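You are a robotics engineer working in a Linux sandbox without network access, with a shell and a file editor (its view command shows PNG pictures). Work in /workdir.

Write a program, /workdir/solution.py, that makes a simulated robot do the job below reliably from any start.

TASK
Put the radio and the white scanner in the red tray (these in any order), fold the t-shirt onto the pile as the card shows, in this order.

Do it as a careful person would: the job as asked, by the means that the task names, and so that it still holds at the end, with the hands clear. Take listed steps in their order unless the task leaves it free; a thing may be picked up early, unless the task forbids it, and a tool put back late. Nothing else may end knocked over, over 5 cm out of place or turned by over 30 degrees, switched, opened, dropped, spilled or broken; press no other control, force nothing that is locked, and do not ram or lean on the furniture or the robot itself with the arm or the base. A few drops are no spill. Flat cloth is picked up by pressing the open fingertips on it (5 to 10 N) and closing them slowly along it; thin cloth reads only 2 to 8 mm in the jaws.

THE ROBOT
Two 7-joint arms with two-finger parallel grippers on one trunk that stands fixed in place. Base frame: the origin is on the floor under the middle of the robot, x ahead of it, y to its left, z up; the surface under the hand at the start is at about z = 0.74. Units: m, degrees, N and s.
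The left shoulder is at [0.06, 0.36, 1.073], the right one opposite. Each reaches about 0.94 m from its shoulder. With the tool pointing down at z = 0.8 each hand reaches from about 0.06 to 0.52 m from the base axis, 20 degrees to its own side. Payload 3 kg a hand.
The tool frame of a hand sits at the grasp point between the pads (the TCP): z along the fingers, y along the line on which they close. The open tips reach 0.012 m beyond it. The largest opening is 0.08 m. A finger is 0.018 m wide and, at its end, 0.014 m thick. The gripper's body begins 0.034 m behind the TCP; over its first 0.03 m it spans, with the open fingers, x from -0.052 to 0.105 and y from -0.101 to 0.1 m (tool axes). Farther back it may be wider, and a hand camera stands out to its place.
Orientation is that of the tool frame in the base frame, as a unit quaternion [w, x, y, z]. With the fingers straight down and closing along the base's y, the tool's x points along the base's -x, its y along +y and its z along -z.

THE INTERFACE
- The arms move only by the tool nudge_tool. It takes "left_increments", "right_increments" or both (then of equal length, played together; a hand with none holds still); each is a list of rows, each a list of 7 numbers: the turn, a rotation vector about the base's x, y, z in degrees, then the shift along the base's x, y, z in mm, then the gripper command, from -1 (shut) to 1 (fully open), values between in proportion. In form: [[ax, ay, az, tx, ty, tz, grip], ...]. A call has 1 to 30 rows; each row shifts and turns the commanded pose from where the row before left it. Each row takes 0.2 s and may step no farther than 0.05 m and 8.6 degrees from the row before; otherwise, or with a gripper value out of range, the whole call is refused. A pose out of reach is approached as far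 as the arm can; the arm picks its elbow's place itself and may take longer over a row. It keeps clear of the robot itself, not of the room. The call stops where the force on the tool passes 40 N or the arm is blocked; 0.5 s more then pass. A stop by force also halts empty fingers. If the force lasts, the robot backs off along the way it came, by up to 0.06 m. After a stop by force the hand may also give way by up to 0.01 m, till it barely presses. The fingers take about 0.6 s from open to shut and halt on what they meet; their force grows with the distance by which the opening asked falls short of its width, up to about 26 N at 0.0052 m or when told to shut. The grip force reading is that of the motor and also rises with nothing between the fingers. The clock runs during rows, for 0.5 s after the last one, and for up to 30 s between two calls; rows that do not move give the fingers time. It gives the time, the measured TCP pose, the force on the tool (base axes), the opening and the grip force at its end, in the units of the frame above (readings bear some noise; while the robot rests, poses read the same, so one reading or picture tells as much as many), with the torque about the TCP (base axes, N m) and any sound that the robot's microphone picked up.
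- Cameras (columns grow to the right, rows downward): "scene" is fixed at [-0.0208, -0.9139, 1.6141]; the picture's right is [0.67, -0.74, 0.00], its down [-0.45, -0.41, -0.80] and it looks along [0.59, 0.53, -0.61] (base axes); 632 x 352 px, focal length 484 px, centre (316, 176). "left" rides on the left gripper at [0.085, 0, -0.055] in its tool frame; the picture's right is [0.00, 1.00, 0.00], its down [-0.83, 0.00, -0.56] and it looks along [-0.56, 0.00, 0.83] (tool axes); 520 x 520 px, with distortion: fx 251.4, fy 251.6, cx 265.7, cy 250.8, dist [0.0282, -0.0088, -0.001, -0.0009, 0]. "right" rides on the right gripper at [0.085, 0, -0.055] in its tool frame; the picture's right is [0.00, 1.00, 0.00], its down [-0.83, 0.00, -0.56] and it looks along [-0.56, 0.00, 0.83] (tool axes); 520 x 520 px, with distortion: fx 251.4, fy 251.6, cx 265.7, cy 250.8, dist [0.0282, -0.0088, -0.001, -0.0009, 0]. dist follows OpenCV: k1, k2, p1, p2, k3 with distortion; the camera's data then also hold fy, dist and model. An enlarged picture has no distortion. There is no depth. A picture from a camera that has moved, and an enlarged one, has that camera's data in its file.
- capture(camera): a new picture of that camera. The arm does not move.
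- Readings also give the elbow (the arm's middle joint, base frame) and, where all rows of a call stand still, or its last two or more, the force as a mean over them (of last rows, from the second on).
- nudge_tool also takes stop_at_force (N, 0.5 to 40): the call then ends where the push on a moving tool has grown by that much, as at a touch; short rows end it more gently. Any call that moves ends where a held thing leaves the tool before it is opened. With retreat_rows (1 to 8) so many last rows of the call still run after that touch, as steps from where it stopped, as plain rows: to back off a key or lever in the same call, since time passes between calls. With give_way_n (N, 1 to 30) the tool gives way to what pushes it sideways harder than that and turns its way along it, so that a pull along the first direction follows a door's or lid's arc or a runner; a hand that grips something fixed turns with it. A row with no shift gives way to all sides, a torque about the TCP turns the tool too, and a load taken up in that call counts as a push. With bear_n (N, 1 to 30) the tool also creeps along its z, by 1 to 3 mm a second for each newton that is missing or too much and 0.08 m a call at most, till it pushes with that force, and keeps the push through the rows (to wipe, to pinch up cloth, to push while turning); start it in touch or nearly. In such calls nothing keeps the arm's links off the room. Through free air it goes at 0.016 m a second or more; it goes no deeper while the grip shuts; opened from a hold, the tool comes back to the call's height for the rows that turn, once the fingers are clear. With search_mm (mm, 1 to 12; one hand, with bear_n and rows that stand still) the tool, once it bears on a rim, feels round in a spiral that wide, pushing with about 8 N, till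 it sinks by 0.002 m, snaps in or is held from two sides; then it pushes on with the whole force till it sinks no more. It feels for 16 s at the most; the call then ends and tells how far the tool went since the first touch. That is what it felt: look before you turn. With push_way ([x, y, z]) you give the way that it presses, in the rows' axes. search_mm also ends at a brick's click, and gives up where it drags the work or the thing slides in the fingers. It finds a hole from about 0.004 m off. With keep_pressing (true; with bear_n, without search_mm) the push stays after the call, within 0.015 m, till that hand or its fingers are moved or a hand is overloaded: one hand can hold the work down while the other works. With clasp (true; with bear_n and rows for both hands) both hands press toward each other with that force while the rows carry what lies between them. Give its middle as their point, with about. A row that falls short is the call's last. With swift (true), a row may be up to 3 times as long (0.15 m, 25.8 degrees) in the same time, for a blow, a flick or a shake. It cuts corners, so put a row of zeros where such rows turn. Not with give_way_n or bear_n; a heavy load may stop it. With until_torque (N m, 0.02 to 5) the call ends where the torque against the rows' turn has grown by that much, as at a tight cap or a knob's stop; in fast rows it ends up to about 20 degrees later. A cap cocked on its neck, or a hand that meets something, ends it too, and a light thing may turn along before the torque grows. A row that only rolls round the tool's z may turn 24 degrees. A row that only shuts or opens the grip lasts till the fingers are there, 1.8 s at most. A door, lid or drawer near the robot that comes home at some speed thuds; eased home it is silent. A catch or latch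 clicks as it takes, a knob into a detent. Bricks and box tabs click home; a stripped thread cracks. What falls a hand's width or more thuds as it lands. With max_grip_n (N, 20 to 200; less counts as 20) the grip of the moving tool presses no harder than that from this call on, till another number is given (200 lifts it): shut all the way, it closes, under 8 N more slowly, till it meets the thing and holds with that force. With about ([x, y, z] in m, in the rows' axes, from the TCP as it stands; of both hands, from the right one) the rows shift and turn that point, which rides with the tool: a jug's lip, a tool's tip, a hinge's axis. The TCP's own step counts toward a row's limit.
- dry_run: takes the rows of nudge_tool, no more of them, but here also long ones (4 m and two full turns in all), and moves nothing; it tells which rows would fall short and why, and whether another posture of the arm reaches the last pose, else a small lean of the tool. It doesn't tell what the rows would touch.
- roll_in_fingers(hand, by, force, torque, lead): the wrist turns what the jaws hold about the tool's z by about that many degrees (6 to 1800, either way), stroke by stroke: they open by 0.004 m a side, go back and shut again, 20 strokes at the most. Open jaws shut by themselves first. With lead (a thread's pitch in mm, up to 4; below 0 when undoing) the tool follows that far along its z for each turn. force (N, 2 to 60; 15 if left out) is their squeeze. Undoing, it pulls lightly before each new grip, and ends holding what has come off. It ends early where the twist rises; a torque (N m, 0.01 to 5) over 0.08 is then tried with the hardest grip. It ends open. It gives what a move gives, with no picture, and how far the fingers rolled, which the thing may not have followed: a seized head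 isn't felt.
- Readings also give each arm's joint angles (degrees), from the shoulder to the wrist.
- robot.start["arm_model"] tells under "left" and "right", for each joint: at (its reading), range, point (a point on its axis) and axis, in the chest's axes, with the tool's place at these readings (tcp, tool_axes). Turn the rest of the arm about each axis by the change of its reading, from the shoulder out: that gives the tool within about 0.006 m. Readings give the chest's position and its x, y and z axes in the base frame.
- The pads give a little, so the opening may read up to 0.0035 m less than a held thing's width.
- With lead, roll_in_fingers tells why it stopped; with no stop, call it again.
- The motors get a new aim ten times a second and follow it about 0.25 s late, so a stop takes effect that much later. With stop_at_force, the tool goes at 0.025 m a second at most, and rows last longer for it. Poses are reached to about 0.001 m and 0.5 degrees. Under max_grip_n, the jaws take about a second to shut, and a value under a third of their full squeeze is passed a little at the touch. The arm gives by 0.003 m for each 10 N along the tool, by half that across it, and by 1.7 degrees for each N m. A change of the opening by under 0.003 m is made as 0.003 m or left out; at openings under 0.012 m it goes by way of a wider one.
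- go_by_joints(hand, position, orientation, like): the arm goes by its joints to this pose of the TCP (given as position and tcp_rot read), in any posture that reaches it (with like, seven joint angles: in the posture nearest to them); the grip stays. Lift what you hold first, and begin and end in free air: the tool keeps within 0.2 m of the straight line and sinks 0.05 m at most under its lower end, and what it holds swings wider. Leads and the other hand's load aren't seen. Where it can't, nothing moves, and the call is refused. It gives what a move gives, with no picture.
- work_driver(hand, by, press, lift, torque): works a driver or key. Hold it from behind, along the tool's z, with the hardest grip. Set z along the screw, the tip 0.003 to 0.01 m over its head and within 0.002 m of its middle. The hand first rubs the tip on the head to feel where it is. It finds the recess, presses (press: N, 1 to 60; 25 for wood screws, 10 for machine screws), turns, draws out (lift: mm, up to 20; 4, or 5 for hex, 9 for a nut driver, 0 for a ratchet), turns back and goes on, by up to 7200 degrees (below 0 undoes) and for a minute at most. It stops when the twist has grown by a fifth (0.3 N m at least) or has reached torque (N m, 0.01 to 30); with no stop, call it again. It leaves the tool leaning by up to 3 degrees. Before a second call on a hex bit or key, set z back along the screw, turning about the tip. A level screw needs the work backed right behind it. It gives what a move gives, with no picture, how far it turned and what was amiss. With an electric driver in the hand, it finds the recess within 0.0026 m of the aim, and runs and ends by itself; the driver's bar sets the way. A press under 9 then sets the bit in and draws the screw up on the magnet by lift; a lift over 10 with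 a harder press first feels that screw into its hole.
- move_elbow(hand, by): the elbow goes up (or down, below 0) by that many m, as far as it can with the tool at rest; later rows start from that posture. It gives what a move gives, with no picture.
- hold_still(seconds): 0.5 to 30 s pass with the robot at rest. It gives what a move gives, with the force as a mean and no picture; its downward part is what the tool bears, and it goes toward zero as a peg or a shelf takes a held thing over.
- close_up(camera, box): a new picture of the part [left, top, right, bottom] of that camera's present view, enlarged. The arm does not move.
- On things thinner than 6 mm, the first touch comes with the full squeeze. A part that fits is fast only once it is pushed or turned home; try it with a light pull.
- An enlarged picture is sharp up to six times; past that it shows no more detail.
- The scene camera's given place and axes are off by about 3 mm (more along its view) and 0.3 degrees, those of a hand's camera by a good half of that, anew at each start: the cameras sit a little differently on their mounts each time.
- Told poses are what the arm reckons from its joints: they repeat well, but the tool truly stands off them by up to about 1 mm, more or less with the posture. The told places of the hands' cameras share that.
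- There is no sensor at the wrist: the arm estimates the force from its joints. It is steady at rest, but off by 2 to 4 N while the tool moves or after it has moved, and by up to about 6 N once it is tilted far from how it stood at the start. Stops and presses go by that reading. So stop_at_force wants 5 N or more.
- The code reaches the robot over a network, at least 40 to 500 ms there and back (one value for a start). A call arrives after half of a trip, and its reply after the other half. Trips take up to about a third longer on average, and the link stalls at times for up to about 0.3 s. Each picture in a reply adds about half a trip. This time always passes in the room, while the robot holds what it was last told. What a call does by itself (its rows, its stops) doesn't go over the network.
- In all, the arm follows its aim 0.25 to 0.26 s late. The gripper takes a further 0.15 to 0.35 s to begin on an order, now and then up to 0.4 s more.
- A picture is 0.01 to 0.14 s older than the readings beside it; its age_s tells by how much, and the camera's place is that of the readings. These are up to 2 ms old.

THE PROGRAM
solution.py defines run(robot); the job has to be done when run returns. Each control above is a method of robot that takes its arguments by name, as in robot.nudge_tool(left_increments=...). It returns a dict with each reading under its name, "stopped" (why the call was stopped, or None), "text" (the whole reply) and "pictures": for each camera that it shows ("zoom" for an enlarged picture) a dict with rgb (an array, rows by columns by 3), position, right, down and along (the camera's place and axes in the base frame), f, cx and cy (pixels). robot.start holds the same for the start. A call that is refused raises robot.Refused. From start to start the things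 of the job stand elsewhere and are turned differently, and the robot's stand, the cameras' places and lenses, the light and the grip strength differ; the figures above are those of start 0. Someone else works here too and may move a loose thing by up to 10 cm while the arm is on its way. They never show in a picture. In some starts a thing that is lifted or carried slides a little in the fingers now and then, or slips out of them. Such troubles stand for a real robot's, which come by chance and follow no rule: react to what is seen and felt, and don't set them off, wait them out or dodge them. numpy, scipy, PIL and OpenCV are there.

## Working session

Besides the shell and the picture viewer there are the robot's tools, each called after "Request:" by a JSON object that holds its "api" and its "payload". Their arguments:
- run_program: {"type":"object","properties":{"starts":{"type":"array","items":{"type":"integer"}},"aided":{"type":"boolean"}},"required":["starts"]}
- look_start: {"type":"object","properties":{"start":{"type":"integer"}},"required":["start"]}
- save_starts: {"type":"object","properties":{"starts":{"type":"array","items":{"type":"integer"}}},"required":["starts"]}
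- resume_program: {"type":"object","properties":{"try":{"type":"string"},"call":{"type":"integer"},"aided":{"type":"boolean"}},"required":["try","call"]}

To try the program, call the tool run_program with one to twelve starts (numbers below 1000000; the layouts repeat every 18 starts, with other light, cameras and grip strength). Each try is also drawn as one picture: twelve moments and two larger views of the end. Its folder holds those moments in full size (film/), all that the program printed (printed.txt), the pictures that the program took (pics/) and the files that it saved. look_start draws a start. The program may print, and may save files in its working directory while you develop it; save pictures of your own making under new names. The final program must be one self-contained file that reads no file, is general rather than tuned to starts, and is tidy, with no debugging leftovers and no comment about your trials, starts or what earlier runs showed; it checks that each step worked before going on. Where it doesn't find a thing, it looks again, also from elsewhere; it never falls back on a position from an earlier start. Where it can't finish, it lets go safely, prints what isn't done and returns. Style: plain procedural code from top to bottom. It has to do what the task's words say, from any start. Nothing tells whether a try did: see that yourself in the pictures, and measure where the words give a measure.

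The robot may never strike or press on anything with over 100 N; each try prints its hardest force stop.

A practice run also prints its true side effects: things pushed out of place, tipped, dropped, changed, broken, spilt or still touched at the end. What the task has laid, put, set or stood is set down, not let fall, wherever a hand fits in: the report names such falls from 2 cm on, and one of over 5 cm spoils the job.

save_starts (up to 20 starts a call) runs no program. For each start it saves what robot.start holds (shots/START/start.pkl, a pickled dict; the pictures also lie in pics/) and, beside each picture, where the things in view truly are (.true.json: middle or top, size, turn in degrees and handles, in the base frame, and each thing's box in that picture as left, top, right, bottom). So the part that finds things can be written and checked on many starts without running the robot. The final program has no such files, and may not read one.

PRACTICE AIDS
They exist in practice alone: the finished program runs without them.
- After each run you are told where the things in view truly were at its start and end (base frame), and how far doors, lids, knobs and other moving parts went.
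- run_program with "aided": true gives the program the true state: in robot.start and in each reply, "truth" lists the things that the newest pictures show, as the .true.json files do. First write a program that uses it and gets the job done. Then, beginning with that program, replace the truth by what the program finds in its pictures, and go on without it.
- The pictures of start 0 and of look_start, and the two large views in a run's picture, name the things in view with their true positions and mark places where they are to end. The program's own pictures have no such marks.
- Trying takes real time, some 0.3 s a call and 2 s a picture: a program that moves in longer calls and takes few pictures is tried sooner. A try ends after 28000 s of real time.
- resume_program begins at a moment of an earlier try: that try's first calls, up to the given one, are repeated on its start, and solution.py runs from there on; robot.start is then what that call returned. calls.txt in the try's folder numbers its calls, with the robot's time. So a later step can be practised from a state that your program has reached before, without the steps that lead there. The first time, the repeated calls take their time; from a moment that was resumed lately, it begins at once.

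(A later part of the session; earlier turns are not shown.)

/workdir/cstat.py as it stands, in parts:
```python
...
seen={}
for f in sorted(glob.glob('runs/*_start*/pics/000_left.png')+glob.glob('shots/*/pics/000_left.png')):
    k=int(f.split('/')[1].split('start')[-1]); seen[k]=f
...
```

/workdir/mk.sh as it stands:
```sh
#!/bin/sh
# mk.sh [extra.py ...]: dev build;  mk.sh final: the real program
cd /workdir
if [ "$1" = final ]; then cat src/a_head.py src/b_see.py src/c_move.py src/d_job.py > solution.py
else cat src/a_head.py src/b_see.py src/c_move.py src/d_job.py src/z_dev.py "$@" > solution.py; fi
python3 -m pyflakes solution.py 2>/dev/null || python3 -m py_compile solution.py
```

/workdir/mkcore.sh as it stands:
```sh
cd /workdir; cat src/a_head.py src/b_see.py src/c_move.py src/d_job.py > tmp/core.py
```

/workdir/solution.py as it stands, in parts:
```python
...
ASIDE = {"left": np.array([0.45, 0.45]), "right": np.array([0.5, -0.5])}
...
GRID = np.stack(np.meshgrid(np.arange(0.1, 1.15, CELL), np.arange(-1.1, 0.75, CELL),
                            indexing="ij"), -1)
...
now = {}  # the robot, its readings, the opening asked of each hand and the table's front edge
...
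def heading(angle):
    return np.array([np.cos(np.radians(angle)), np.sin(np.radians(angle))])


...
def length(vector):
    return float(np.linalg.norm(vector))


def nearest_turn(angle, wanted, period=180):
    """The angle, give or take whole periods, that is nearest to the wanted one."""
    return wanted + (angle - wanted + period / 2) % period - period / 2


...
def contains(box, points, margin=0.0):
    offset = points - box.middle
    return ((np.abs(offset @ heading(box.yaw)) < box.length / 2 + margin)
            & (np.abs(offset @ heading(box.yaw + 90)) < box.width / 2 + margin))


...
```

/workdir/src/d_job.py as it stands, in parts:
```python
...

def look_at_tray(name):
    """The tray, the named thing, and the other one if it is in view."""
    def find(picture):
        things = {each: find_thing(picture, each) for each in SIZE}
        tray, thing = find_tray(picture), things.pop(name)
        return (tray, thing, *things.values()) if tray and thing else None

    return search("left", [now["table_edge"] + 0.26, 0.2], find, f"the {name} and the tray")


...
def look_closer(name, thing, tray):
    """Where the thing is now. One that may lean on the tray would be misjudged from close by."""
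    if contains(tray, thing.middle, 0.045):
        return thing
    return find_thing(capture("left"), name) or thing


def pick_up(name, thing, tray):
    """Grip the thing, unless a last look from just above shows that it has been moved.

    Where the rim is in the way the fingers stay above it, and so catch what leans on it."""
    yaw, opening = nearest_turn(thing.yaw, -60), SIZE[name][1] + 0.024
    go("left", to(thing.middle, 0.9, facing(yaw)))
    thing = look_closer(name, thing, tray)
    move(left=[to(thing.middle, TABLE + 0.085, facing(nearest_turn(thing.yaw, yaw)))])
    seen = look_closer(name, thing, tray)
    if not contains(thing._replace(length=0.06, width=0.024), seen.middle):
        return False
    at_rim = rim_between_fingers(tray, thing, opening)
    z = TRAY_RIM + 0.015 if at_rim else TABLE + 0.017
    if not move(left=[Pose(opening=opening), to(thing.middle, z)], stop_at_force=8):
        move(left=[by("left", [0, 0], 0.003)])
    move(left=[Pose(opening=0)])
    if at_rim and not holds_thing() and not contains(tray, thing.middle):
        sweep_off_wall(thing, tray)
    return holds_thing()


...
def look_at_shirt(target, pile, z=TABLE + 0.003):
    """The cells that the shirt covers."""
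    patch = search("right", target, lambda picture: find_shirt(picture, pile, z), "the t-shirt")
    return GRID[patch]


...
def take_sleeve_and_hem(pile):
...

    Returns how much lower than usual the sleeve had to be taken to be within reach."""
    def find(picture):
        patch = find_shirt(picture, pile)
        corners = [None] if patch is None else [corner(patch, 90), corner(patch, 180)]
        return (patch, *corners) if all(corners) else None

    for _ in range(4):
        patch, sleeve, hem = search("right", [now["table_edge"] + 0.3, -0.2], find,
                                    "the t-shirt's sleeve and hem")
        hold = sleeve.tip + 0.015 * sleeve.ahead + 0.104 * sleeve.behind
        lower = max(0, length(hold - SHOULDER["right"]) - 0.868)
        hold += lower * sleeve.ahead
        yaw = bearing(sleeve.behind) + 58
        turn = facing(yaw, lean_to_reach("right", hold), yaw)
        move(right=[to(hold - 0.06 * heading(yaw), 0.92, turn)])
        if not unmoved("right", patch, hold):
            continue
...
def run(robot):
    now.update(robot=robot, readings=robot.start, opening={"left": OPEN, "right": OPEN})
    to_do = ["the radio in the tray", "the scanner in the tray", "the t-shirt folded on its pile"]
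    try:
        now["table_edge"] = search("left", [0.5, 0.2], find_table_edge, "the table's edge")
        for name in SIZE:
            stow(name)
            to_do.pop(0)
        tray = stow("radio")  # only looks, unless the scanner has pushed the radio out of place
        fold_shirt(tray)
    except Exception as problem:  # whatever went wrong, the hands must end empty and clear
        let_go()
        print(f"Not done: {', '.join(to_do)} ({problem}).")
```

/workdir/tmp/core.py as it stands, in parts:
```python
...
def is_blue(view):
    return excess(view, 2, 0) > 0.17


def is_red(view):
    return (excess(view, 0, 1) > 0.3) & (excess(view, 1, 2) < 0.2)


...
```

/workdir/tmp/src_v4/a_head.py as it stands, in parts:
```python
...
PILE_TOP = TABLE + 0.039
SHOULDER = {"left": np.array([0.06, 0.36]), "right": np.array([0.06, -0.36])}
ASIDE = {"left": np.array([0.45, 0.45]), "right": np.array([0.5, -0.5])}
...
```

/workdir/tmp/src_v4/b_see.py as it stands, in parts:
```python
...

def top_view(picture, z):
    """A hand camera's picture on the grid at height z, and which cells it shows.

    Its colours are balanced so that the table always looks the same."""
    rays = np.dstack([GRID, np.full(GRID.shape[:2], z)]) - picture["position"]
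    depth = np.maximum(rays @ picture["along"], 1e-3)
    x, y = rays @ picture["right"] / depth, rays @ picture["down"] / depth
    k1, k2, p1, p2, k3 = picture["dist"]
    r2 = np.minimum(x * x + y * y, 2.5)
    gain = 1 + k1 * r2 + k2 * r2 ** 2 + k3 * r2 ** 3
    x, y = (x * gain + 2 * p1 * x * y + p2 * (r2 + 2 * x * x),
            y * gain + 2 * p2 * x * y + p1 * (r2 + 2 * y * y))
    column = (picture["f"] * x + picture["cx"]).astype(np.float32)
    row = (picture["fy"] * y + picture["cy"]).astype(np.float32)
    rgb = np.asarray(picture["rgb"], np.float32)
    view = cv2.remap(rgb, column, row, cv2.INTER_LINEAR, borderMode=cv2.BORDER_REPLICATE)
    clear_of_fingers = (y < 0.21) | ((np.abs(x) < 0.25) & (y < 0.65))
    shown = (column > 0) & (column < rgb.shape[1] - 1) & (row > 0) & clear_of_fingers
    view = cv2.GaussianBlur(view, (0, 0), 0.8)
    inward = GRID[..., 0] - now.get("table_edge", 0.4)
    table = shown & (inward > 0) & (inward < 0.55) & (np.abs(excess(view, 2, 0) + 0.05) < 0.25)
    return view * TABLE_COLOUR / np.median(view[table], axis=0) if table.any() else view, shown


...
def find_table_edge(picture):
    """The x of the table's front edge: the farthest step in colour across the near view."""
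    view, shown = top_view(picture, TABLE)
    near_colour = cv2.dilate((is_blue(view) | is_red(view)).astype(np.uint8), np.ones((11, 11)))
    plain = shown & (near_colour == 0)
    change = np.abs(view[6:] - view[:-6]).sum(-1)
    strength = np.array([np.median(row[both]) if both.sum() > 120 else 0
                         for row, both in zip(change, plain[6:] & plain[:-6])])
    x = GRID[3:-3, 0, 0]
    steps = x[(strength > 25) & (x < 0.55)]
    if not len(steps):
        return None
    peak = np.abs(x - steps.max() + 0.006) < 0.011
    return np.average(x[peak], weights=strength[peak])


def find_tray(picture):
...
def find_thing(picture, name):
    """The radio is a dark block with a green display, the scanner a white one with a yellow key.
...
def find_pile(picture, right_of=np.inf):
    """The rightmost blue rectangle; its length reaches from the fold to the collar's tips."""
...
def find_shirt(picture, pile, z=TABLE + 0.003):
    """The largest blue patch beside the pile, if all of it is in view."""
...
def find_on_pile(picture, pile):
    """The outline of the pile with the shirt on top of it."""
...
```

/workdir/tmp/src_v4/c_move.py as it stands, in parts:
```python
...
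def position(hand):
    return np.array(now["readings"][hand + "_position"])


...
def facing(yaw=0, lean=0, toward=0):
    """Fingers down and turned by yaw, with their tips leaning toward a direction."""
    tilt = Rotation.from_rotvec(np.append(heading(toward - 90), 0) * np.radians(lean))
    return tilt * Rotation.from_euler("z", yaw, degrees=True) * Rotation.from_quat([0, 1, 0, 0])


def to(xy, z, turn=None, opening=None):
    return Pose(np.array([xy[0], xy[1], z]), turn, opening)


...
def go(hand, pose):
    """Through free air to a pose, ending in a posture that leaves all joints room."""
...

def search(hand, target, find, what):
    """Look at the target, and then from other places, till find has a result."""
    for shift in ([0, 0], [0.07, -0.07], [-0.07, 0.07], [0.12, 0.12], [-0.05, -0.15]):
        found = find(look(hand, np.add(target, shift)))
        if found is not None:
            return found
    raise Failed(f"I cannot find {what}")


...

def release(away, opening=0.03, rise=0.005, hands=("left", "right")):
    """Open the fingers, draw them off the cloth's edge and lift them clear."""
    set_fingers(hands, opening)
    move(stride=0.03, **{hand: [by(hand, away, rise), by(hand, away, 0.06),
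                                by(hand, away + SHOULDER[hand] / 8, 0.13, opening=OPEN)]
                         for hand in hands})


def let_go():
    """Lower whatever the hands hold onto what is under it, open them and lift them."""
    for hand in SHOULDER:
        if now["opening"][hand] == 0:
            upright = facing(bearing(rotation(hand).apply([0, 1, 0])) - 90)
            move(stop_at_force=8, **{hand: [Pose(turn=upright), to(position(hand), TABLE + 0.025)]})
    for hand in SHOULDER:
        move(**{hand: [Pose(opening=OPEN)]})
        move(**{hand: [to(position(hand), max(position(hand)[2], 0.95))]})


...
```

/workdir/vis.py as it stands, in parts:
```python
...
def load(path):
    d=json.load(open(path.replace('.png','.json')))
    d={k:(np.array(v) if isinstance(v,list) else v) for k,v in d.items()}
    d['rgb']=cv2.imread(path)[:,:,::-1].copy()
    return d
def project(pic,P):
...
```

View /workdir/tmp/a.png

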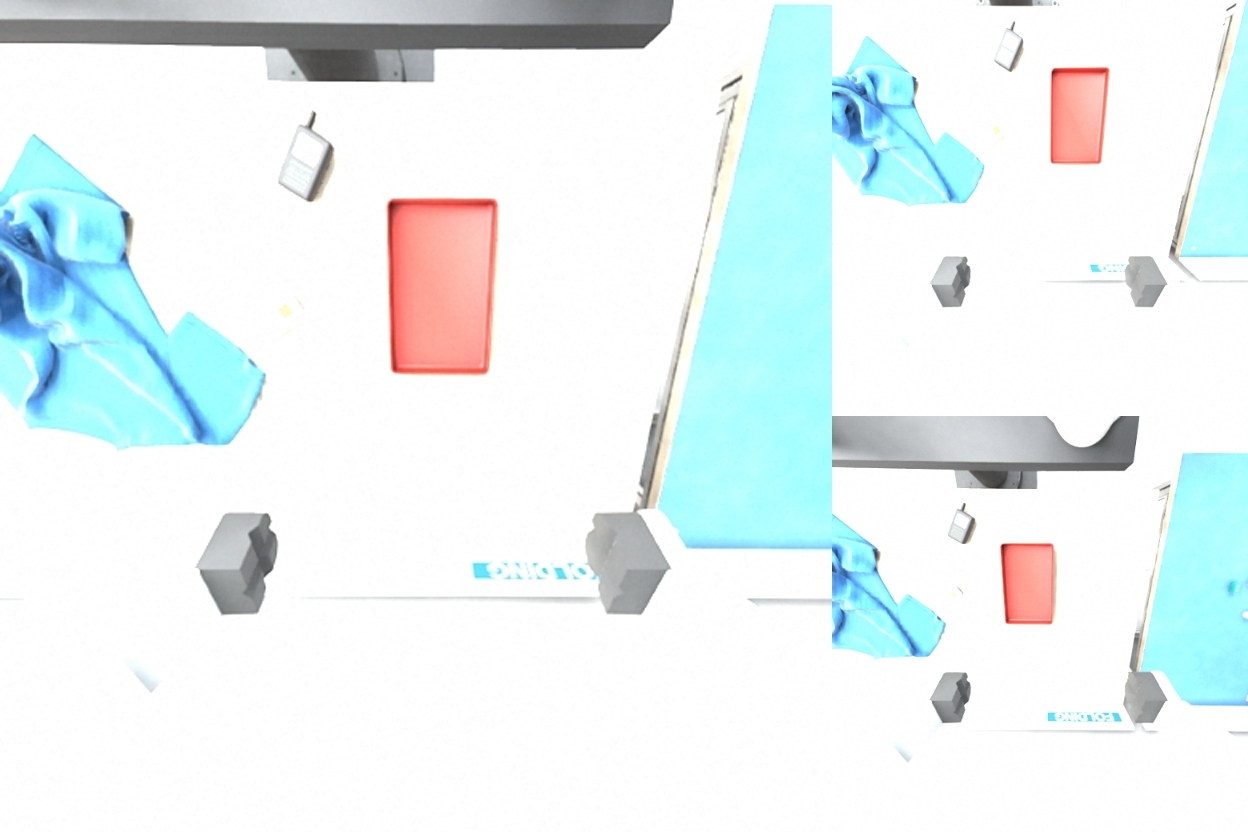

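```bash
cd /workdir && python3 - <<'EOF'
import cv2,glob,numpy as np,os
d='runs/058_start1451/pics/000_'
ims=[cv2.imread(d+c+'.png') for c in ('left','right','scene')]
cv2.imwrite('tmp/a.png',np.hstack([cv2.resize(i,None,fx=380/i.shape[0],fy=380/i.shape[0]) for i in ims]))
seen={}
for f in glob.glob('runs/*/pics/000_left.png')+glob.glob('shots/*/pics/000_left.png'):
    k=f.split('/')[1].split('start')[-1]
    if k in seen: continue
    r=[]
    for c in ('left','right','scene'):
        im=cv2.imread(f.replace('left',c)); r+=[np.median(im[60:280].max(-1)),(im.min(-1)>250).mean()*100]
    seen[k]=r
A=np.array(list(seen.values())); K=list(seen); print(len(K))
for j,c in ((0,'left'),(2,'right'),(4,'scene')):
    o=np.argsort(A[:,j]); print(c,np.percentile(A[:,j],[0,1,5,25,50,75,95,99,100]),'dark',[(K[i],int(A[i,j])) for i in o[:4]],'sat',[(K[i],int(A[i,j]),int(A[i,j+1])) for i in np.argsort(-A[:,j+1])[:6]])
EOF
cat runs/058_start1451/pics/005_left.json; ls shots | wc -l
```

```text
275
left [106.   110.96 126.   140.   149.   160.   181.3  193.52 255.  ] dark [('1317', 106), ('510', 106), ('227', 108), ('1337', 112)] sat [('1451', 255, 85), ('9', 185, 0), ('353', 182, 0), ('319', 163, 0), ('294', 184, 0), ('1306', 193, 0)]
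right [114.   116.74 126.   143.   152.   165.   186.3  204.56 239.  ] dark [('517', 114), ('221', 114), ('1414', 116), ('1321', 117)] sat [('162', 201, 5), ('519', 203, 4), ('243', 186, 3), ('315', 193, 2), ('1020', 202, 2), ('358', 239, 2)]
scene [101.   111.7  121.   131.   141.   151.   170.6  191.12 210.  ] dark [('1448', 101), ('378', 103), ('355', 108), ('1345', 113)] sat [('1416', 210, 19), ('268', 206, 17), ('10', 180, 10), ('225', 175, 8), ('2', 162, 8), ('256', 131, 6)]
{"position": [0.428, 0.199, 1.3549], "right": [-0.0025, 1.0, 0.0007], "down": [0.9445, 0.0022, 0.3283], "along": [0.3283, 0.0014, -0.9445], "f": 251.4, "cx": 265.7, "cy": 250.8, "fy": 251.6, "dist": [0.0282, -0.0088, -0.001, -0.0009, 0], "model": "radial", "age_s": 0.04}38
```

View /workdir/tmp/a.png

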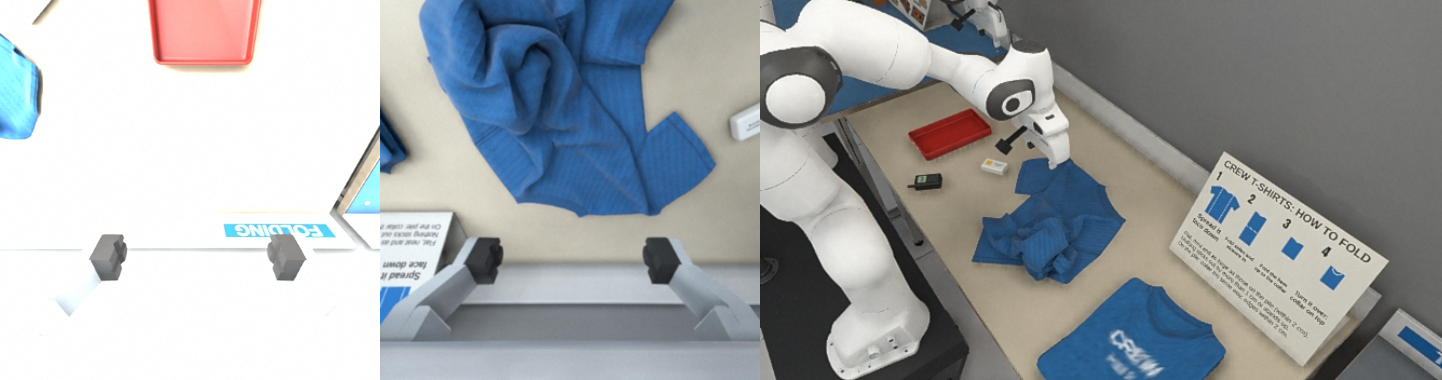

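Request:
{"api": "save_starts", "payload": {"starts": [2000,2001,2002,2003,2004,2005,2006,2007,2008,2009,2010,2011,2012,2013,2014,2015,2016,2017,2018,1451]}}

```text
shots/2000: start.pkl, pics/000_scene.true.json, pics/000_right.true.json, pics/000_left.true.json
shots/2001: start.pkl, pics/000_scene.true.json, pics/000_right.true.json, pics/000_left.true.json
shots/2002: start.pkl, pics/000_scene.true.json, pics/000_right.true.json, pics/000_left.true.json
shots/2003: start.pkl, pics/000_scene.true.json, pics/000_right.true.json, pics/000_left.true.json
shots/2004: start.pkl, pics/000_scene.true.json, pics/000_right.true.json, pics/000_left.true.json
shots/2005: start.pkl, pics/000_scene.true.json, pics/000_right.true.json, pics/000_left.true.json
shots/2006: start.pkl, pics/000_scene.true.json, pics/000_right.true.json, pics/000_left.true.json
shots/2007: start.pkl, pics/000_scene.true.json, pics/000_right.true.json, pics/000_left.true.json
shots/2008: start.pkl, pics/000_scene.true.json, pics/000_right.true.json, pics/000_left.true.json
shots/2009: start.pkl, pics/000_scene.true.json, pics/000_right.true.json, pics/000_left.true.json
shots/2010: start.pkl, pics/000_scene.true.json, pics/000_right.true.json, pics/000_left.true.json
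shots/2011: start.pkl, pics/000_scene.true.json, pics/000_right.true.json, pics/000_left.true.json
shots/2012: start.pkl, pics/000_scene.true.json, pics/000_right.true.json, pics/000_left.true.json
shots/2013: start.pkl, pics/000_scene.true.json, pics/000_right.true.json, pics/000_left.true.json
shots/2014: start.pkl, pics/000_scene.true.json, pics/000_right.true.json, pics/000_left.true.json
shots/2015: start.pkl, pics/000_scene.true.json, pics/000_right.true.json, pics/000_left.true.json
shots/2016: start.pkl, pics/000_scene.true.json, pics/000_right.true.json, pics/000_left.true.json
shots/2017: start.pkl, pics/000_scene.true.json, pics/000_right.true.json, pics/000_left.true.json
shots/2018: start.pkl, pics/000_scene.true.json, pics/000_right.true.json, pics/000_left.true.json
shots/1451: start.pkl, pics/000_scene.true.json, pics/000_right.true.json, pics/000_left.true.json
```

```bash
cd /workdir; cat > tmp/br.py <<'EOF'
import cv2,glob,numpy as np,sys
out=[]
for d in sorted(glob.glob('shots/*')):
    k=int(d[6:])
    if k<int(sys.argv[1]): continue
    out.append((k,*[int(np.median(cv2.imread(glob.glob(d+'/pics/*%s.png'%c)[0])[60:280].max(-1))) for c in('left','right','scene')]))
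A=np.array(out); print(len(A),A[:,1:].min(0),A[:,1:].max(0),[r for r in out if max(r[1:])>210 or min(r[1:])<100])
EOF
python3 tmp/br.py 1000
```

```text
20 [118 112 112] [255 190 177] [(1451, 255, 166, 126)]
```

```bash
cd /workdir && python3 - <<'EOF'
import sys,glob
sys.path.insert(0,'tmp'); import core as C
from vis import *
a=load('runs/058_start1451/pics/005_left.png')
for ref in ('runs/048_start1415/pics/005_left.png',sorted(glob.glob('runs/041_start1217/pics/*_left.png'))[2]):
    b=load(ref)
    for n,P in (('tray',[0.47,0.22,.744]),('radio',[0.325,0.035,.766]),('shirt',[0.6,-0.12,.745]),('shirt2',[0.33,-0.3,.745]),('table',[0.6,0.05,.74])):
        o=[]
        for p in (a,b):
            u,v=project(p,P).round().astype(int); o.append(p['rgb'][v-2:v+3,u-2:u+3].reshape(-1,3).mean(0).round())
        print(n,o[0],o[1],(o[0]/o[1]).round(1))
EOF
grep -n "def search" -B14 -A9 src/c_move.py | head -5; cat vtest.py | head -50
```

```text
tray [255. 168. 154.] [160.  52.  47.] [1.6 3.2 3.3]
radio [245. 252. 251.] [79. 81. 79.] [3.1 3.1 3.2]
shirt [158. 255. 255.] [ 46.  90. 134.] [3.4 2.8 1.9]
shirt2 [165. 255. 255.] [ 51.  94. 137.] [3.2 2.7 1.9]
table [255. 255. 255.] [167. 156. 135.] [1.5 1.6 1.9]
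tray [255. 168. 154.] [146.  49.  45.] [1.7 3.4 3.4]
radio [245. 252. 251.] [71. 75. 75.] [3.5 3.4 3.3]
shirt [158. 255. 255.] [ 44.  87. 132.] [3.6 2.9 1.9]
shirt2 [165. 255. 255.] [ 47.  90. 136.] [3.5 2.8 1.9]
table [255. 255. 255.] [159. 154. 137.] [1.6 1.7 1.9]
106-
107-
108-def look(hand, target):
109-    """A picture from high above with the target near its middle, the other hand out of view."""
110-    other = "left" if hand == "right" else "right"
import sys,glob,json,re,pickle,importlib
sys.path.insert(0,'tmp')
C=importlib.import_module(sys.argv[1]); import numpy as np, cv2
from vis import load
from multiprocessing import Pool
cv2.setNumThreads(1)
def one(d):
    log=open(d+'/log.txt').read(); L=[l for l in log.split('\n') if ' PIC ' in l]
    F=sorted(f for f in glob.glob(d+'/pics/*.png') if not f.split('/')[-1].startswith('000'))[-len(L):]
    T=[json.loads(l) for l in open(d+'/truth.txt')]; out=[]
    C.now.pop('table_edge',None); old=float(re.search(r'find_table_edge\(\) -> ([\d.]+)',log)[1])
    e=C.find_table_edge(load(F[0])); out.append((F[0],'edge','',None if e is None else (e-old,0,0))); C.now['table_edge']=old
    for f,l in zip(F,L):
        if 'stow' not in l: continue
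        n=int(l.split()[0]); p=load(f); z=p['position'][2]; kind='far' if z>1.1 else 'mid' if z>0.92 else 'near'
        for name,tn in (('radio','radio'),('scanner','white scanner')):
            t=[t for m,t in T if m==n and t['name']==tn]
            if not t: continue
            t=t[0]; c=np.array(t['centre'][:2])
            if kind!='far' and np.linalg.norm(c-p['position'][:2])>0.115: continue
            b=C.find_thing(p,name)
            out.append((f,name,kind,None if b is None else ((b.middle-c)@C.heading(t['yaw']+90),(b.middle-c)@C.heading(t['yaw']),C.nearest_turn(b.yaw-t['yaw'],0))))
        if kind=='far':
            t=[t for m,t in T if t['name']=='red tray' and 'top' in t][0]; b=C.find_tray(p)
            out.append((f,'tray',kind,None if b is None else (*(b.middle-t['top'][:2]),b.yaw)))
    return out
if __name__=='__main__':
    ds=[d for r in sys.argv[2:] for d in sorted(glob.glob(f'runs/{r}_start*'))]
    R=sum(Pool(2).map(one,ds),[]); pickle.dump(R,open(f'tmp/vt_{sys.argv[1]}.pkl','wb'))
    for key in sorted({r[1:3] for r in R}):
        rs=[r for r in R if r[1:3]==key]; e=np.abs([r[3] for r in rs if r[3]])*[1000,1000,1]
        print(key,len(rs),'none',[r[0][5:].replace('_start','/').replace('/pics','')[:11] for r in rs if not r[3]][:8],'p95',np.percentile(e,95,0).round(1),'max',e.max(0).round(1))
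```

```bash
cd /workdir && cp -r src tmp/src_v5 && python3 - <<'EOF'
import re
def sub(p,*pairs):
    s=open(p).read()
    for a,b in pairs:
        assert a in s,(p,a); s=s.replace(a,b)
    open(p,'w').write(s)
sub('src/b_see.py',
('def top_view(picture, z):','''def washed_out(picture):
    """Whether the picture is so bright that the table is nearly as white as the scanner."""
    return np.percentile(np.min(picture["rgb"], axis=-1), 70) > 225


def top_view(picture, z):'''),
('''    rgb = np.asarray(picture["rgb"], np.float32)
''','''    rgb = np.asarray(picture["rgb"], np.float32)
    if washed_out(picture):
        rgb = 255 * (rgb / 255) ** 3  # deepens the pale colours
'''))
sub('src/c_move.py',
('''def look(hand, target):
    """A picture from high above with the target near its middle, the other hand out of view."""
    other = "left" if hand == "right" else "right"
    if length(position(other)[:2] - ASIDE[other]) > 0.02:
        go(other, to(ASIDE[other], 1.15, facing()))
''','''def step_aside(hand):
    if length(position(hand)[:2] - ASIDE[hand]) > 0.02:
        go(hand, to(ASIDE[hand], 1.15, facing()))


def look(hand, target):
    """A picture from high above with the target near its middle, the other hand out of view."""
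    step_aside("left" if hand == "right" else "right")
'''),
('''def search(hand, target, find, what):
    """Look at the target, and then from other places, till find has a result."""
    for shift in ([0, 0], [0.07, -0.07], [-0.07, 0.07], [0.12, 0.12], [-0.05, -0.15]):
        found = find(look(hand, np.add(target, shift)))
        if found is not None:
            return found
''','''def search(target, find, what, cameras=("right",)):
    """Look at the target, and then from other places, till find has a result."""
    for hand in cameras:
        for shift in ([0, 0], [0.07, -0.07], [-0.07, 0.07], [0.12, 0.12], [-0.05, -0.15]):
            found = find(look(hand, np.add(target, shift)))
            if found is not None:
                return found
'''))
sub('src/d_job.py',
('''def look_at_tray(name):''','''def tray_cameras():
    """The left hand's camera is the nearer one, but washed out it cannot show the scanner."""
    return ["right"] if washed_out(now["robot"].start["pictures"]["left"]) else ["left", "right"]


def look_at_tray(name):'''),
('''    return search("left", [now["table_edge"] + 0.26, 0.2], find, f"the {name} and the tray")''',
 '''    return search([now["table_edge"] + 0.26, 0.2], find, f"the {name} and the tray", tray_cameras())'''),
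('''    if contains(tray, thing.middle, 0.045):
        return thing''','''    if contains(tray, thing.middle, 0.045) or "left" not in tray_cameras():
        return thing'''),
('''    go("left", to(thing.middle, 0.9, facing(yaw)))''','''    step_aside("right")
    go("left", to(thing.middle, 0.9, facing(yaw)))'''),
('''search("left", [0.5, 0.2], find_table_edge, "the table's edge")''','''search([0.5, 0.2], find_table_edge, "the table's edge", tray_cameras())'''),
('''search("right", [now["table_edge"] + 0.3, -0.2], find,
                                    "the t-shirt's sleeve and hem")''','''search([now["table_edge"] + 0.3, -0.2], find,
                                    "the t-shirt's sleeve and hem")'''),
('search("right", ','search('))
EOF
./mk.sh final; sh mkcore.sh; awk 'length>100' solution.py; grep -n "search(" solution.py
cat > tmp/gain.py <<'EOF'
import sys,glob,json,pickle
sys.path.insert(0,'tmp'); sys.path.insert(0,'.'); import core as C
from vis import *
from multiprocessing import Pool
cv2.setNumThreads(1)
def gained(p,level):
    if level is None: return p
    q=dict(p); q['rgb']=(p['rgb']*level).clip(0,255).round().astype(np.uint8); return q
def diff(a,b):
    if a is None: return 0
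    if b is None: return None
    if isinstance(a,C.Box): return round(1000*max(C.length(a.middle-b.middle),abs(a.length-b.length)/2,abs(a.width-b.width)/2,abs(np.radians(C.nearest_turn(a.yaw-b.yaw,0)))*a.length/2))
    if isinstance(a,np.ndarray):
        A,B=C.GRID[a],C.GRID[b]; return round(1000*max(abs((A@C.heading(t)).max()-(B@C.heading(t)).max()) for t in range(0,360,45)))
    return round(1000*abs(a-b))
def one(d):
    L=[load(f) for f in sorted(glob.glob(d+'/pics/*_left.png'))[:3]]; R=[p for p in map(load,sorted(glob.glob(d+'/pics/*_right.png'))) if p['position'][2]>1.2]
    out={}
    for g in (None,0.3,1.3,1.5,1.7,2.0,2.6,3.3,4.0):
        C.now.pop('table_edge',None); r={}; r['edge']=C.find_table_edge(gained(L[1],g))
        if g is None: e=r['edge']
        C.now['table_edge']=e; p=gained(L[2],g); w=C.washed_out(gained(L[0],g))
        r.update(tray=C.find_tray(p),radio=C.find_thing(p,'radio'),scanner=C.find_thing(p,'scanner'))
        if w: r={k:base[k] for k in r}
        r['pile']=C.find_pile(gained(R[0],g))
        if g is None: home=r['pile']
        for k in (1,2,3,4): r['shirt%d'%k]=C.find_shirt(gained(R[k],g),home)
        r['on']=C.find_on_pile(gained(R[-1],g),home)
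        if g is None: base=r
        out[g]={k:diff(base[k],r[k]) for k in r}; out[g]['washedL']=int(w); out[g]['washedR']=int(C.washed_out(gained(R[2],g)))
    return out
if __name__=='__main__':
    D=[d for d in sorted(glob.glob('runs/058_start*')) if '1451' not in d]+sorted(glob.glob('runs/048_start*'))[:5]
    O=Pool(2).map(one,D)
    for g in O[0]:
        print(g,' '.join('%s:%s%s'%(k,(sum if 'wash' in k else max)([o[g][k] or 0 for o in O]),'(none %d)'%n if (n:=sum(o[g][k] is None for o in O)) else '') for k in O[0][g]))
EOF
time python3 tmp/gain.py
```

```text
422:def search(target, find, what, cameras=("right",)):
490:    return search([now["table_edge"] + 0.26, 0.2], find, f"the {name} and the tray", tray_cameras())
582:    patch = search(target, lambda picture: find_shirt(picture, pile, z), "the t-shirt")
617:        patch, sleeve, hem = search([now["table_edge"] + 0.3, -0.2], find,
833:    patch = search(pile.middle, lambda picture: find_on_pile(picture, pile), "the pile")
867:    home = search([now["table_edge"] + 0.24, -0.63], find_pile, "the pile")
878:    home = search(home.middle, find_pile, "the pile")
883:        pile = search(pile.middle, lambda picture: find_pile(picture, shirt_y), "the pile")
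897:        now["table_edge"] = search([0.5, 0.2], find_table_edge, "the table's edge", tray_cameras())
None edge:0 tray:0 radio:0 scanner:0 pile:0 shirt1:0 shirt2:0 shirt3:0 shirt4:0 on:0 washedL:0 washedR:0
0.3 edge:0 tray:1 radio:2 scanner:1 pile:0 shirt1:2 shirt2:1 shirt3:0 shirt4:2 on:2 washedL:0 washedR:0
1.3 edge:1 tray:3 radio:5(none 1) scanner:1 pile:3 shirt1:3 shirt2:3 shirt3:2 shirt4:2 on:4 washedL:0 washedR:1
1.5 edge:225 tray:10 radio:7(none 1) scanner:1 pile:452 shirt1:4 shirt2:6 shirt3:4 shirt4:3 on:4 washedL:4 washedR:9
1.7 edge:225 tray:6 radio:4(none 2) scanner:1(none 1) pile:2 shirt1:3 shirt2:4 shirt3:3 shirt4:2 on:4 washedL:11 washedR:14
2.0 edge:0 tray:0 radio:0 scanner:0 pile:2 shirt1:3 shirt2:3 shirt3:3 shirt4:2 on:2 washedL:16 washedR:15
2.6 edge:0 tray:0 radio:0 scanner:0 pile:2 shirt1:18 shirt2:4 shirt3:4 shirt4:3 on:7 washedL:16 washedR:16
3.3 edge:0 tray:0 radio:0 scanner:0 pile:3 shirt1:52 shirt2:58 shirt3:71 shirt4:4(none 1) on:10(none 3) washedL:16 washedR:16
4.0 edge:0 tray:0 radio:0 scanner:0 pile:4(none 3) shirt1:68(none 3) shirt2:206(none 2) shirt3:71(none 2) shirt4:54(none 2) on:7(none 12) washedL:16 washedR:16
real	0m36.701s
user	1m1.231s
sys	0m11.121s
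```

```bash
cd /workdir && python3 - <<'EOF'
def sub(p,*pairs):
    s=open(p).read()
    for a,b in pairs:
        assert a in s,(p,a); s=s.replace(a,b)
    open(p,'w').write(s)
sub('src/b_see.py',
('''    if washed_out(picture):
        rgb = 255 * (rgb / 255) ** 3  # deepens the pale colours
''','''    if washed_out(picture):  # blue then shows only as a slight lack of red, so that is deepened
        rgb[(rgb[..., 2] > 245) & (rgb[..., 2] - rgb[..., 0] > 20), 0] *= 0.2
'''),('rgb = np.asarray(picture["rgb"], np.float32)','rgb = np.array(picture["rgb"], np.float32)'),
('np.percentile(np.min(picture["rgb"], axis=-1), 70) > 225','np.percentile(np.min(picture["rgb"], axis=-1), 80) > 215'))
EOF
sh mkcore.sh; python3 tmp/gain.py; python3 - <<'EOF'
import cv2,glob,numpy as np
seen={}
for f in glob.glob('/workdir/runs/*/pics/000_left.png')+glob.glob('/workdir/shots/*/pics/000_left.png'):
    k=f.split('/')[3].split('start')[-1]
    if k not in seen: seen[k]=[np.percentile(cv2.imread(f.replace('left',c)).min(-1),80) for c in('left','right')]
A=np.array(list(seen.values())); print(len(A),np.percentile(A,[0,5,50,95,99],axis=0).T,np.sort(A,0)[-6:].T)
EOF
```

```text
None edge:0 tray:0 radio:0 scanner:0 pile:0 shirt1:0 shirt2:0 shirt3:0 shirt4:0 on:0 washedL:0 washedR:0
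0.3 edge:0 tray:1 radio:2 scanner:1 pile:0 shirt1:2 shirt2:1 shirt3:1 shirt4:2 on:2 washedL:0 washedR:0
1.3 edge:1 tray:0 radio:5 scanner:1 pile:1 shirt1:2 shirt2:2 shirt3:2 shirt4:2 on:2 washedL:4 washedR:9
1.5 edge:225 tray:0 radio:3(none 1) scanner:1 pile:1 shirt1:3 shirt2:3 shirt3:3 shirt4:3 on:3 washedL:11 washedR:15
1.7 edge:1 tray:1 radio:0(none 1) scanner:0 pile:2 shirt1:3 shirt2:4 shirt3:3 shirt4:3 on:4 washedL:15 washedR:15
2.0 edge:0 tray:0 radio:0 scanner:0 pile:2 shirt1:3 shirt2:3 shirt3:4 shirt4:3 on:4 washedL:16 washedR:16
2.6 edge:0 tray:0 radio:0 scanner:0 pile:1 shirt1:10 shirt2:3 shirt3:3 shirt4:3 on:3 washedL:16 washedR:16
3.3 edge:0 tray:0 radio:0 scanner:0 pile:2 shirt1:38 shirt2:8 shirt3:10 shirt4:7 on:40(none 1) washedL:16 washedR:16
4.0 edge:0 tray:0 radio:0 scanner:0 pile:6 shirt1:68(none 1) shirt2:84(none 1) shirt3:71(none 1) shirt4:41(none 1) on:45(none 4) washedL:16 washedR:16
294 [[109.   122.   146.   176.35 193.28]
 [118.   128.65 156.5  184.35 203.07]] [[190. 191. 193. 197. 208. 255.]
 [197. 199. 203. 204. 207. 212.]]
```

```bash
cd /workdir && cat > tmp/edge.py <<'EOF'
import sys,glob
sys.path.insert(0,'tmp'); sys.path.insert(0,'.'); import core as C
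from vis import *
from gain import gained
def prof(picture):
    view, shown = C.top_view(picture, C.TABLE)
    near_colour = cv2.dilate((C.is_blue(view) | C.is_red(view)).astype(np.uint8), np.ones((11, 11)))
    plain = shown & (near_colour == 0)
    change = np.abs(view[6:] - view[:-6]).sum(-1)
    return C.GRID[3:-3,0,0],np.array([np.median(row[both]) if both.sum() > 120 else 0 for row, both in zip(change, plain[6:] & plain[:-6])])
S=[]
for d in [d for r in ('037','038','039','041','048','058') for d in sorted(glob.glob(f'runs/{r}_start*')) if '1451' not in d]:
    L=[load(f) for f in sorted(glob.glob(d+'/pics/*_left.png'))[:2]]; C.now.pop('table_edge',None)
    e=C.find_table_edge(L[1]); x,s=prof(L[1]); S.append((s[np.abs(x-e)<0.012].max(),s[(x>e+0.025)&(x<0.55)].max()))
    for g in (1.3,1.4,1.5,1.6):
        if C.washed_out(gained(L[0],g)): break
        f=C.find_table_edge(gained(L[1],g))
        if f is None or abs(f-e)>0.01:
            x,s=prof(gained(L[1],g)); print(d,g,round(e,3),f,'peak',s[np.abs(x-e)<0.012].max().round(),'look washed',C.washed_out(gained(L[1],g)),np.percentile(gained(L[0],g)['rgb'].min(-1),80))
S=np.array(S); print('peak',np.sort(S[:,0])[:6].round(),'beyond',np.sort(S[:,1])[-4:].round())
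EOF
python3 tmp/edge.py
```

```text
runs/037_start1011 1.5 0.416 0.1951317819007683 peak 15.0 look washed True 208.0
runs/039_start1047 1.3 0.419 0.19444533733529737 peak 25.0 look washed True 213.0
runs/041_start1218 1.3 0.218 0.1927679505694049 peak 16.0 look washed True 211.0
runs/048_start1409 1.5 0.27 0.19516933946982223 peak 25.0 look washed True 208.0
runs/058_start1443 1.5 0.42 0.19523643298313131 peak 21.0 look washed True 206.0
peak [36. 41. 51. 51. 53. 63.] beyond [ 9. 10. 10. 10.]
```

```bash
cd /workdir && python3 - <<'EOF'
def sub(p,*pairs):
    s=open(p).read()
    for a,b in pairs:
        assert a in s,(p,a); s=s.replace(a,b)
    open(p,'w').write(s)
sub('src/b_see.py',('strength > 25','strength > 18'),
('''    """Whether the picture is so bright that the table is nearly as white as the scanner."""''','''    """Whether the picture is so bright that pale things are lost against the table."""'''))
sub('src/c_move.py',
('''    """Look at the target, and then from other places, till find has a result."""
''','''    """Look at the target, then from other places and with the next camera, till it is found."""
'''),
('''            found = find(look(hand, np.add(target, shift)))
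''','''            picture = look(hand, np.add(target, shift))
            if washed_out(picture) and hand != cameras[-1]:
                break
            found = find(picture)
'''))
sub('src/d_job.py',
('''def tray_cameras():
    """The left hand's camera is the nearer one, but washed out it cannot show the scanner."""
    return ["right"] if washed_out(now["robot"].start["pictures"]["left"]) else ["left", "right"]


''',''),('tray_cameras())','HANDS)'),
('''    if contains(tray, thing.middle, 0.045) or "left" not in tray_cameras():
        return thing
    return find_thing(capture("left"), name) or thing''','''    picture = capture("left")
    if contains(tray, thing.middle, 0.045) or washed_out(picture):
        return thing
    return find_thing(picture, name) or thing'''),
)
sub('src/a_head.py',('SHOULDER = {','HANDS = ("left", "right")\nSHOULDER = {'))
sub('src/c_move.py',('hands=("left", "right")','hands=HANDS'),('for hand in SHOULDER:','for hand in HANDS:'))
EOF
sh mkcore.sh; python3 - <<'EOF'
import sys,glob
sys.path.insert(0,'/workdir/tmp'); sys.path.insert(0,'/workdir'); import core as C
from vis import *
import os; os.chdir('/workdir')
n=w=0; hi=[]
for r in ('037','038','039','041','048','058'):
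    for d in sorted(glob.glob(f'runs/{r}_start*')):
        if '1451' in d: continue
        for f in sorted(glob.glob(d+'/pics/*t.png')):
            v=np.percentile(cv2.imread(f).min(-1),80); n+=1
            if v>205: hi.append((d[-4:],f[-13:-4],int(v)))
print(n,len(hi),sorted(hi,key=lambda h:-h[2])[:24])
EOF
cat > tmp/x_gain.py <<'EOF'
_capture = capture
GAIN = {0: ('left', 3.3), 1: ('right', 3.3), 2: ('left', 1.6), 3: ('right', 1.7)}
def capture(hand):
    p = _capture(hand)
    h, g = GAIN[(K // 18) % 4]
    if hand == h and K != 1451:
        p = dict(p, rgb=(np.asarray(p['rgb']) * g).clip(0, 255).astype(np.uint8))
    return p
EOF
./mk.sh tmp/x_gain.py; python3 -c "
print([(k,k%18,(k//18)%4) for k in (1451,1515,1516,1519,1525,1528,1532,1533,1540,1557,1562,1576)])"
```

```text
1643 63 [('1443', '087_right', 243), ('1022', '154_right', 239), ('1217', '124_right', 238), ('1440', '150_right', 238), ('1443', '155_right', 237), ('1022', '142_right', 234), ('1443', '125_right', 230), ('1038', '135_right', 225), ('1038', '161_right', 225), ('1440', '109_right', 225), ('1217', '163_right', 224), ('1406', '150_right', 224), ('1443', '114_right', 224), ('1012', '148_right', 221), ('1214', '048_right', 221), ('1043', '118_right', 219), ('1217', '151_right', 219), ('1440', '046_right', 218), ('1018', '111_right', 217), ('1038', '180_right', 217), ('1018', '119_right', 216), ('1020', '155_right', 216), ('1022', '124_right', 215), ('1210', '122_right', 215)]
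[(1451, 11, 0), (1515, 3, 0), (1516, 4, 0), (1519, 7, 0), (1525, 13, 0), (1528, 16, 0), (1532, 2, 1), (1533, 3, 1), (1540, 10, 1), (1557, 9, 2), (1562, 14, 2), (1576, 10, 3)]
```

```bash
cd /workdir && sed -i 's/np.percentile(np.min(picture\["rgb"\], axis=-1), 80) > 215/np.median(np.max(picture["rgb"], axis=-1)) > 250/' src/b_see.py && sh mkcore.sh && sed -i 's/if C.washed_out(gained(L\[0\],g)): break/if C.washed_out(gained(L[1],g)): break/; s/(1.3,1.4,1.5,1.6)/(1.1,1.2,1.3,1.4,1.5,1.6,1.8)/' tmp/edge.py && sed -i 's/w=C.washed_out(gained(L\[0\],g))/w=C.washed_out(gained(L[1],g))/' tmp/gain.py && python3 tmp/edge.py; python3 tmp/gain.py; python3 - <<'EOF'
import glob,cv2,numpy as np,os
os.chdir('/workdir'); hi=[]
for r in ('037','038','039','041','048','058'):
    for d in sorted(glob.glob(f'runs/{r}_start*')):
        if '1451' in d: continue
        for f in sorted(glob.glob(d+'/pics/*t.png')):
            hi.append((int(np.median(cv2.imread(f).max(-1))),d[-4:],f[-13:-4]))
print(sorted(hi)[-6:])
EOF
./mk.sh tmp/x_gain.py
```

```text
runs/037_start1011 1.5 0.417 0.1951317819007683 peak 15.0 look washed False 208.0
runs/037_start1011 1.6 0.417 0.19508129043624983 peak 4.0 look washed False 222.0
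runs/038_start1029 1.5 0.422 0.36533530663411085 peak 14.0 look washed False 231.0
runs/038_start1029 1.6 0.422 0.36702977176676554 peak 2.0 look washed False 246.0
runs/038_start1032 1.5 0.22 0.1924381692546719 peak 13.0 look washed False 236.0
runs/039_start1047 1.4 0.419 0.1944265765959493 peak 10.0 look washed False 230.0
runs/039_start1047 1.5 0.419 0.19440462393143162 peak 1.0 look washed False 246.0
runs/039_start1047 1.6 0.419 0.19439316462933537 peak 0.0 look washed False 255.0
runs/041_start1217 1.8 0.219 0.19436528018827925 peak 13.0 look washed False 255.0
runs/041_start1218 1.3 0.219 0.19276795082658826 peak 16.0 look washed False 211.0
runs/048_start1407 1.6 0.421 0.19478684553346395 peak 12.0 look washed False 235.0
runs/058_start1443 1.6 0.42 0.19520678891827356 peak 8.0 look washed False 219.0
peak [36. 41. 51. 51. 53. 63.] beyond [ 9. 10. 10. 10.]
None edge:0 tray:0 radio:0 scanner:0 pile:0 shirt1:0 shirt2:0 shirt3:0 shirt4:0 on:0 washedL:0 washedR:0
0.3 edge:0 tray:1 radio:2 scanner:1 pile:0 shirt1:2 shirt2:1 shirt3:0 shirt4:2 on:2 washedL:0 washedR:0
1.3 edge:1 tray:0 radio:5 scanner:1 pile:1 shirt1:2 shirt2:2 shirt3:2 shirt4:2 on:2 washedL:0 washedR:1
1.5 edge:1 tray:0 radio:3 scanner:2 pile:1 shirt1:3 shirt2:3 shirt3:3 shirt4:3 on:3 washedL:6 washedR:2
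1.7 edge:226 tray:0 radio:2 scanner:1 pile:2 shirt1:3 shirt2:4 shirt3:3 shirt4:3 on:4 washedL:14 washedR:8
2.0 edge:0 tray:0 radio:0 scanner:0 pile:2 shirt1:3 shirt2:3 shirt3:4 shirt4:3 on:4 washedL:16 washedR:15
2.6 edge:0 tray:0 radio:0 scanner:0 pile:1 shirt1:10 shirt2:3 shirt3:3 shirt4:3 on:3 washedL:16 washedR:16
3.3 edge:0 tray:0 radio:0 scanner:0 pile:2 shirt1:38 shirt2:8 shirt3:10 shirt4:7 on:40(none 1) washedL:16 washedR:16
4.0 edge:0 tray:0 radio:0 scanner:0 pile:6 shirt1:68(none 1) shirt2:84(none 1) shirt3:71(none 1) shirt4:41(none 1) on:45(none 4) washedL:16 washedR:16
[(218, '1443', '114_right'), (221, '1020', '155_right'), (221, '1406', '150_right'), (226, '1022', '154_right'), (228, '1443', '155_right'), (229, '1022', '142_right')]
```

```bash
cd /workdir && python3 - <<'EOF'
p='src/b_see.py'; s=open(p).read()
s=s.replace('''    return np.median(np.max(picture["rgb"], axis=-1)) > 250''','''    middle = np.asarray(picture["rgb"])[130:290, 130:390]
    return np.median(middle.max(-1)) > 240''')
open(p,'w').write(s)
EOF
sh mkcore.sh; python3 tmp/edge.py; python3 tmp/gain.py; python3 - <<'EOF'
import glob,cv2,numpy as np,os
os.chdir('/workdir'); hi=[]
for r in ('037','038','039','041','048','058'):
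    for d in sorted(glob.glob(f'runs/{r}_start*')):
        if '1451' in d: continue
        for f in sorted(glob.glob(d+'/pics/*t.png')):
            im=cv2.imread(f).astype(int)
            hi.append((int(np.median(im[130:290,130:390].max(-1))),int(((im[...,0]>245)&(im[...,0]-im[...,2]>20)).sum()),d[-4:],f[-13:-4]))
print(sorted(hi)[-8:]); print(sorted(hi,key=lambda h:h[1])[-5:])
EOF
./mk.sh tmp/x_gain.py
```

```text
runs/037_start1011 1.5 0.417 0.1951317819007683 peak 15.0 look washed False 208.0
runs/038_start1032 1.5 0.22 0.1924381692546719 peak 13.0 look washed False 236.0
peak [36. 41. 51. 51. 53. 63.] beyond [ 9. 10. 10. 10.]
None edge:0 tray:0 radio:0 scanner:0 pile:0 shirt1:0 shirt2:0 shirt3:0 shirt4:0 on:0 washedL:0 washedR:0
0.3 edge:0 tray:1 radio:2 scanner:1 pile:0 shirt1:2 shirt2:1 shirt3:0 shirt4:2 on:2 washedL:0 washedR:0
1.3 edge:1 tray:0 radio:5 scanner:1 pile:1 shirt1:2 shirt2:2 shirt3:2 shirt4:2 on:2 washedL:0 washedR:0
1.5 edge:1 tray:0 radio:1 scanner:1 pile:1 shirt1:3 shirt2:3 shirt3:3 shirt4:3 on:3 washedL:11 washedR:1
1.7 edge:1 tray:0 radio:1 scanner:1 pile:2 shirt1:3 shirt2:4 shirt3:3 shirt4:3 on:4 washedL:15 washedR:6
2.0 edge:0 tray:0 radio:0 scanner:0 pile:2 shirt1:3 shirt2:3 shirt3:4 shirt4:3 on:4 washedL:16 washedR:13
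2.6 edge:0 tray:0 radio:0 scanner:0 pile:1 shirt1:10 shirt2:3 shirt3:3 shirt4:3 on:3 washedL:16 washedR:16
3.3 edge:0 tray:0 radio:0 scanner:0 pile:2 shirt1:38 shirt2:8 shirt3:10 shirt4:7 on:40(none 1) washedL:16 washedR:16
4.0 edge:0 tray:0 radio:0 scanner:0 pile:6 shirt1:68(none 1) shirt2:84(none 1) shirt3:71(none 1) shirt4:41(none 1) on:45(none 4) washedL:16 washedR:16
[(225, 2, '1209', '/003_left'), (225, 333, '1443', '116_right'), (226, 317, '1443', '155_right'), (229, 193, '1020', '155_right'), (231, 81, '1020', '116_right'), (234, 311, '1022', '142_right'), (237, 305, '1022', '154_right'), (237, 375, '1406', '150_right')]
[(150, 3545, '1210', '/006_left'), (164, 4261, '1039', '085_right'), (180, 7199, '1039', '135_right'), (185, 9077, '1039', '108_right'), (183, 9876, '1039', '150_right')]
```

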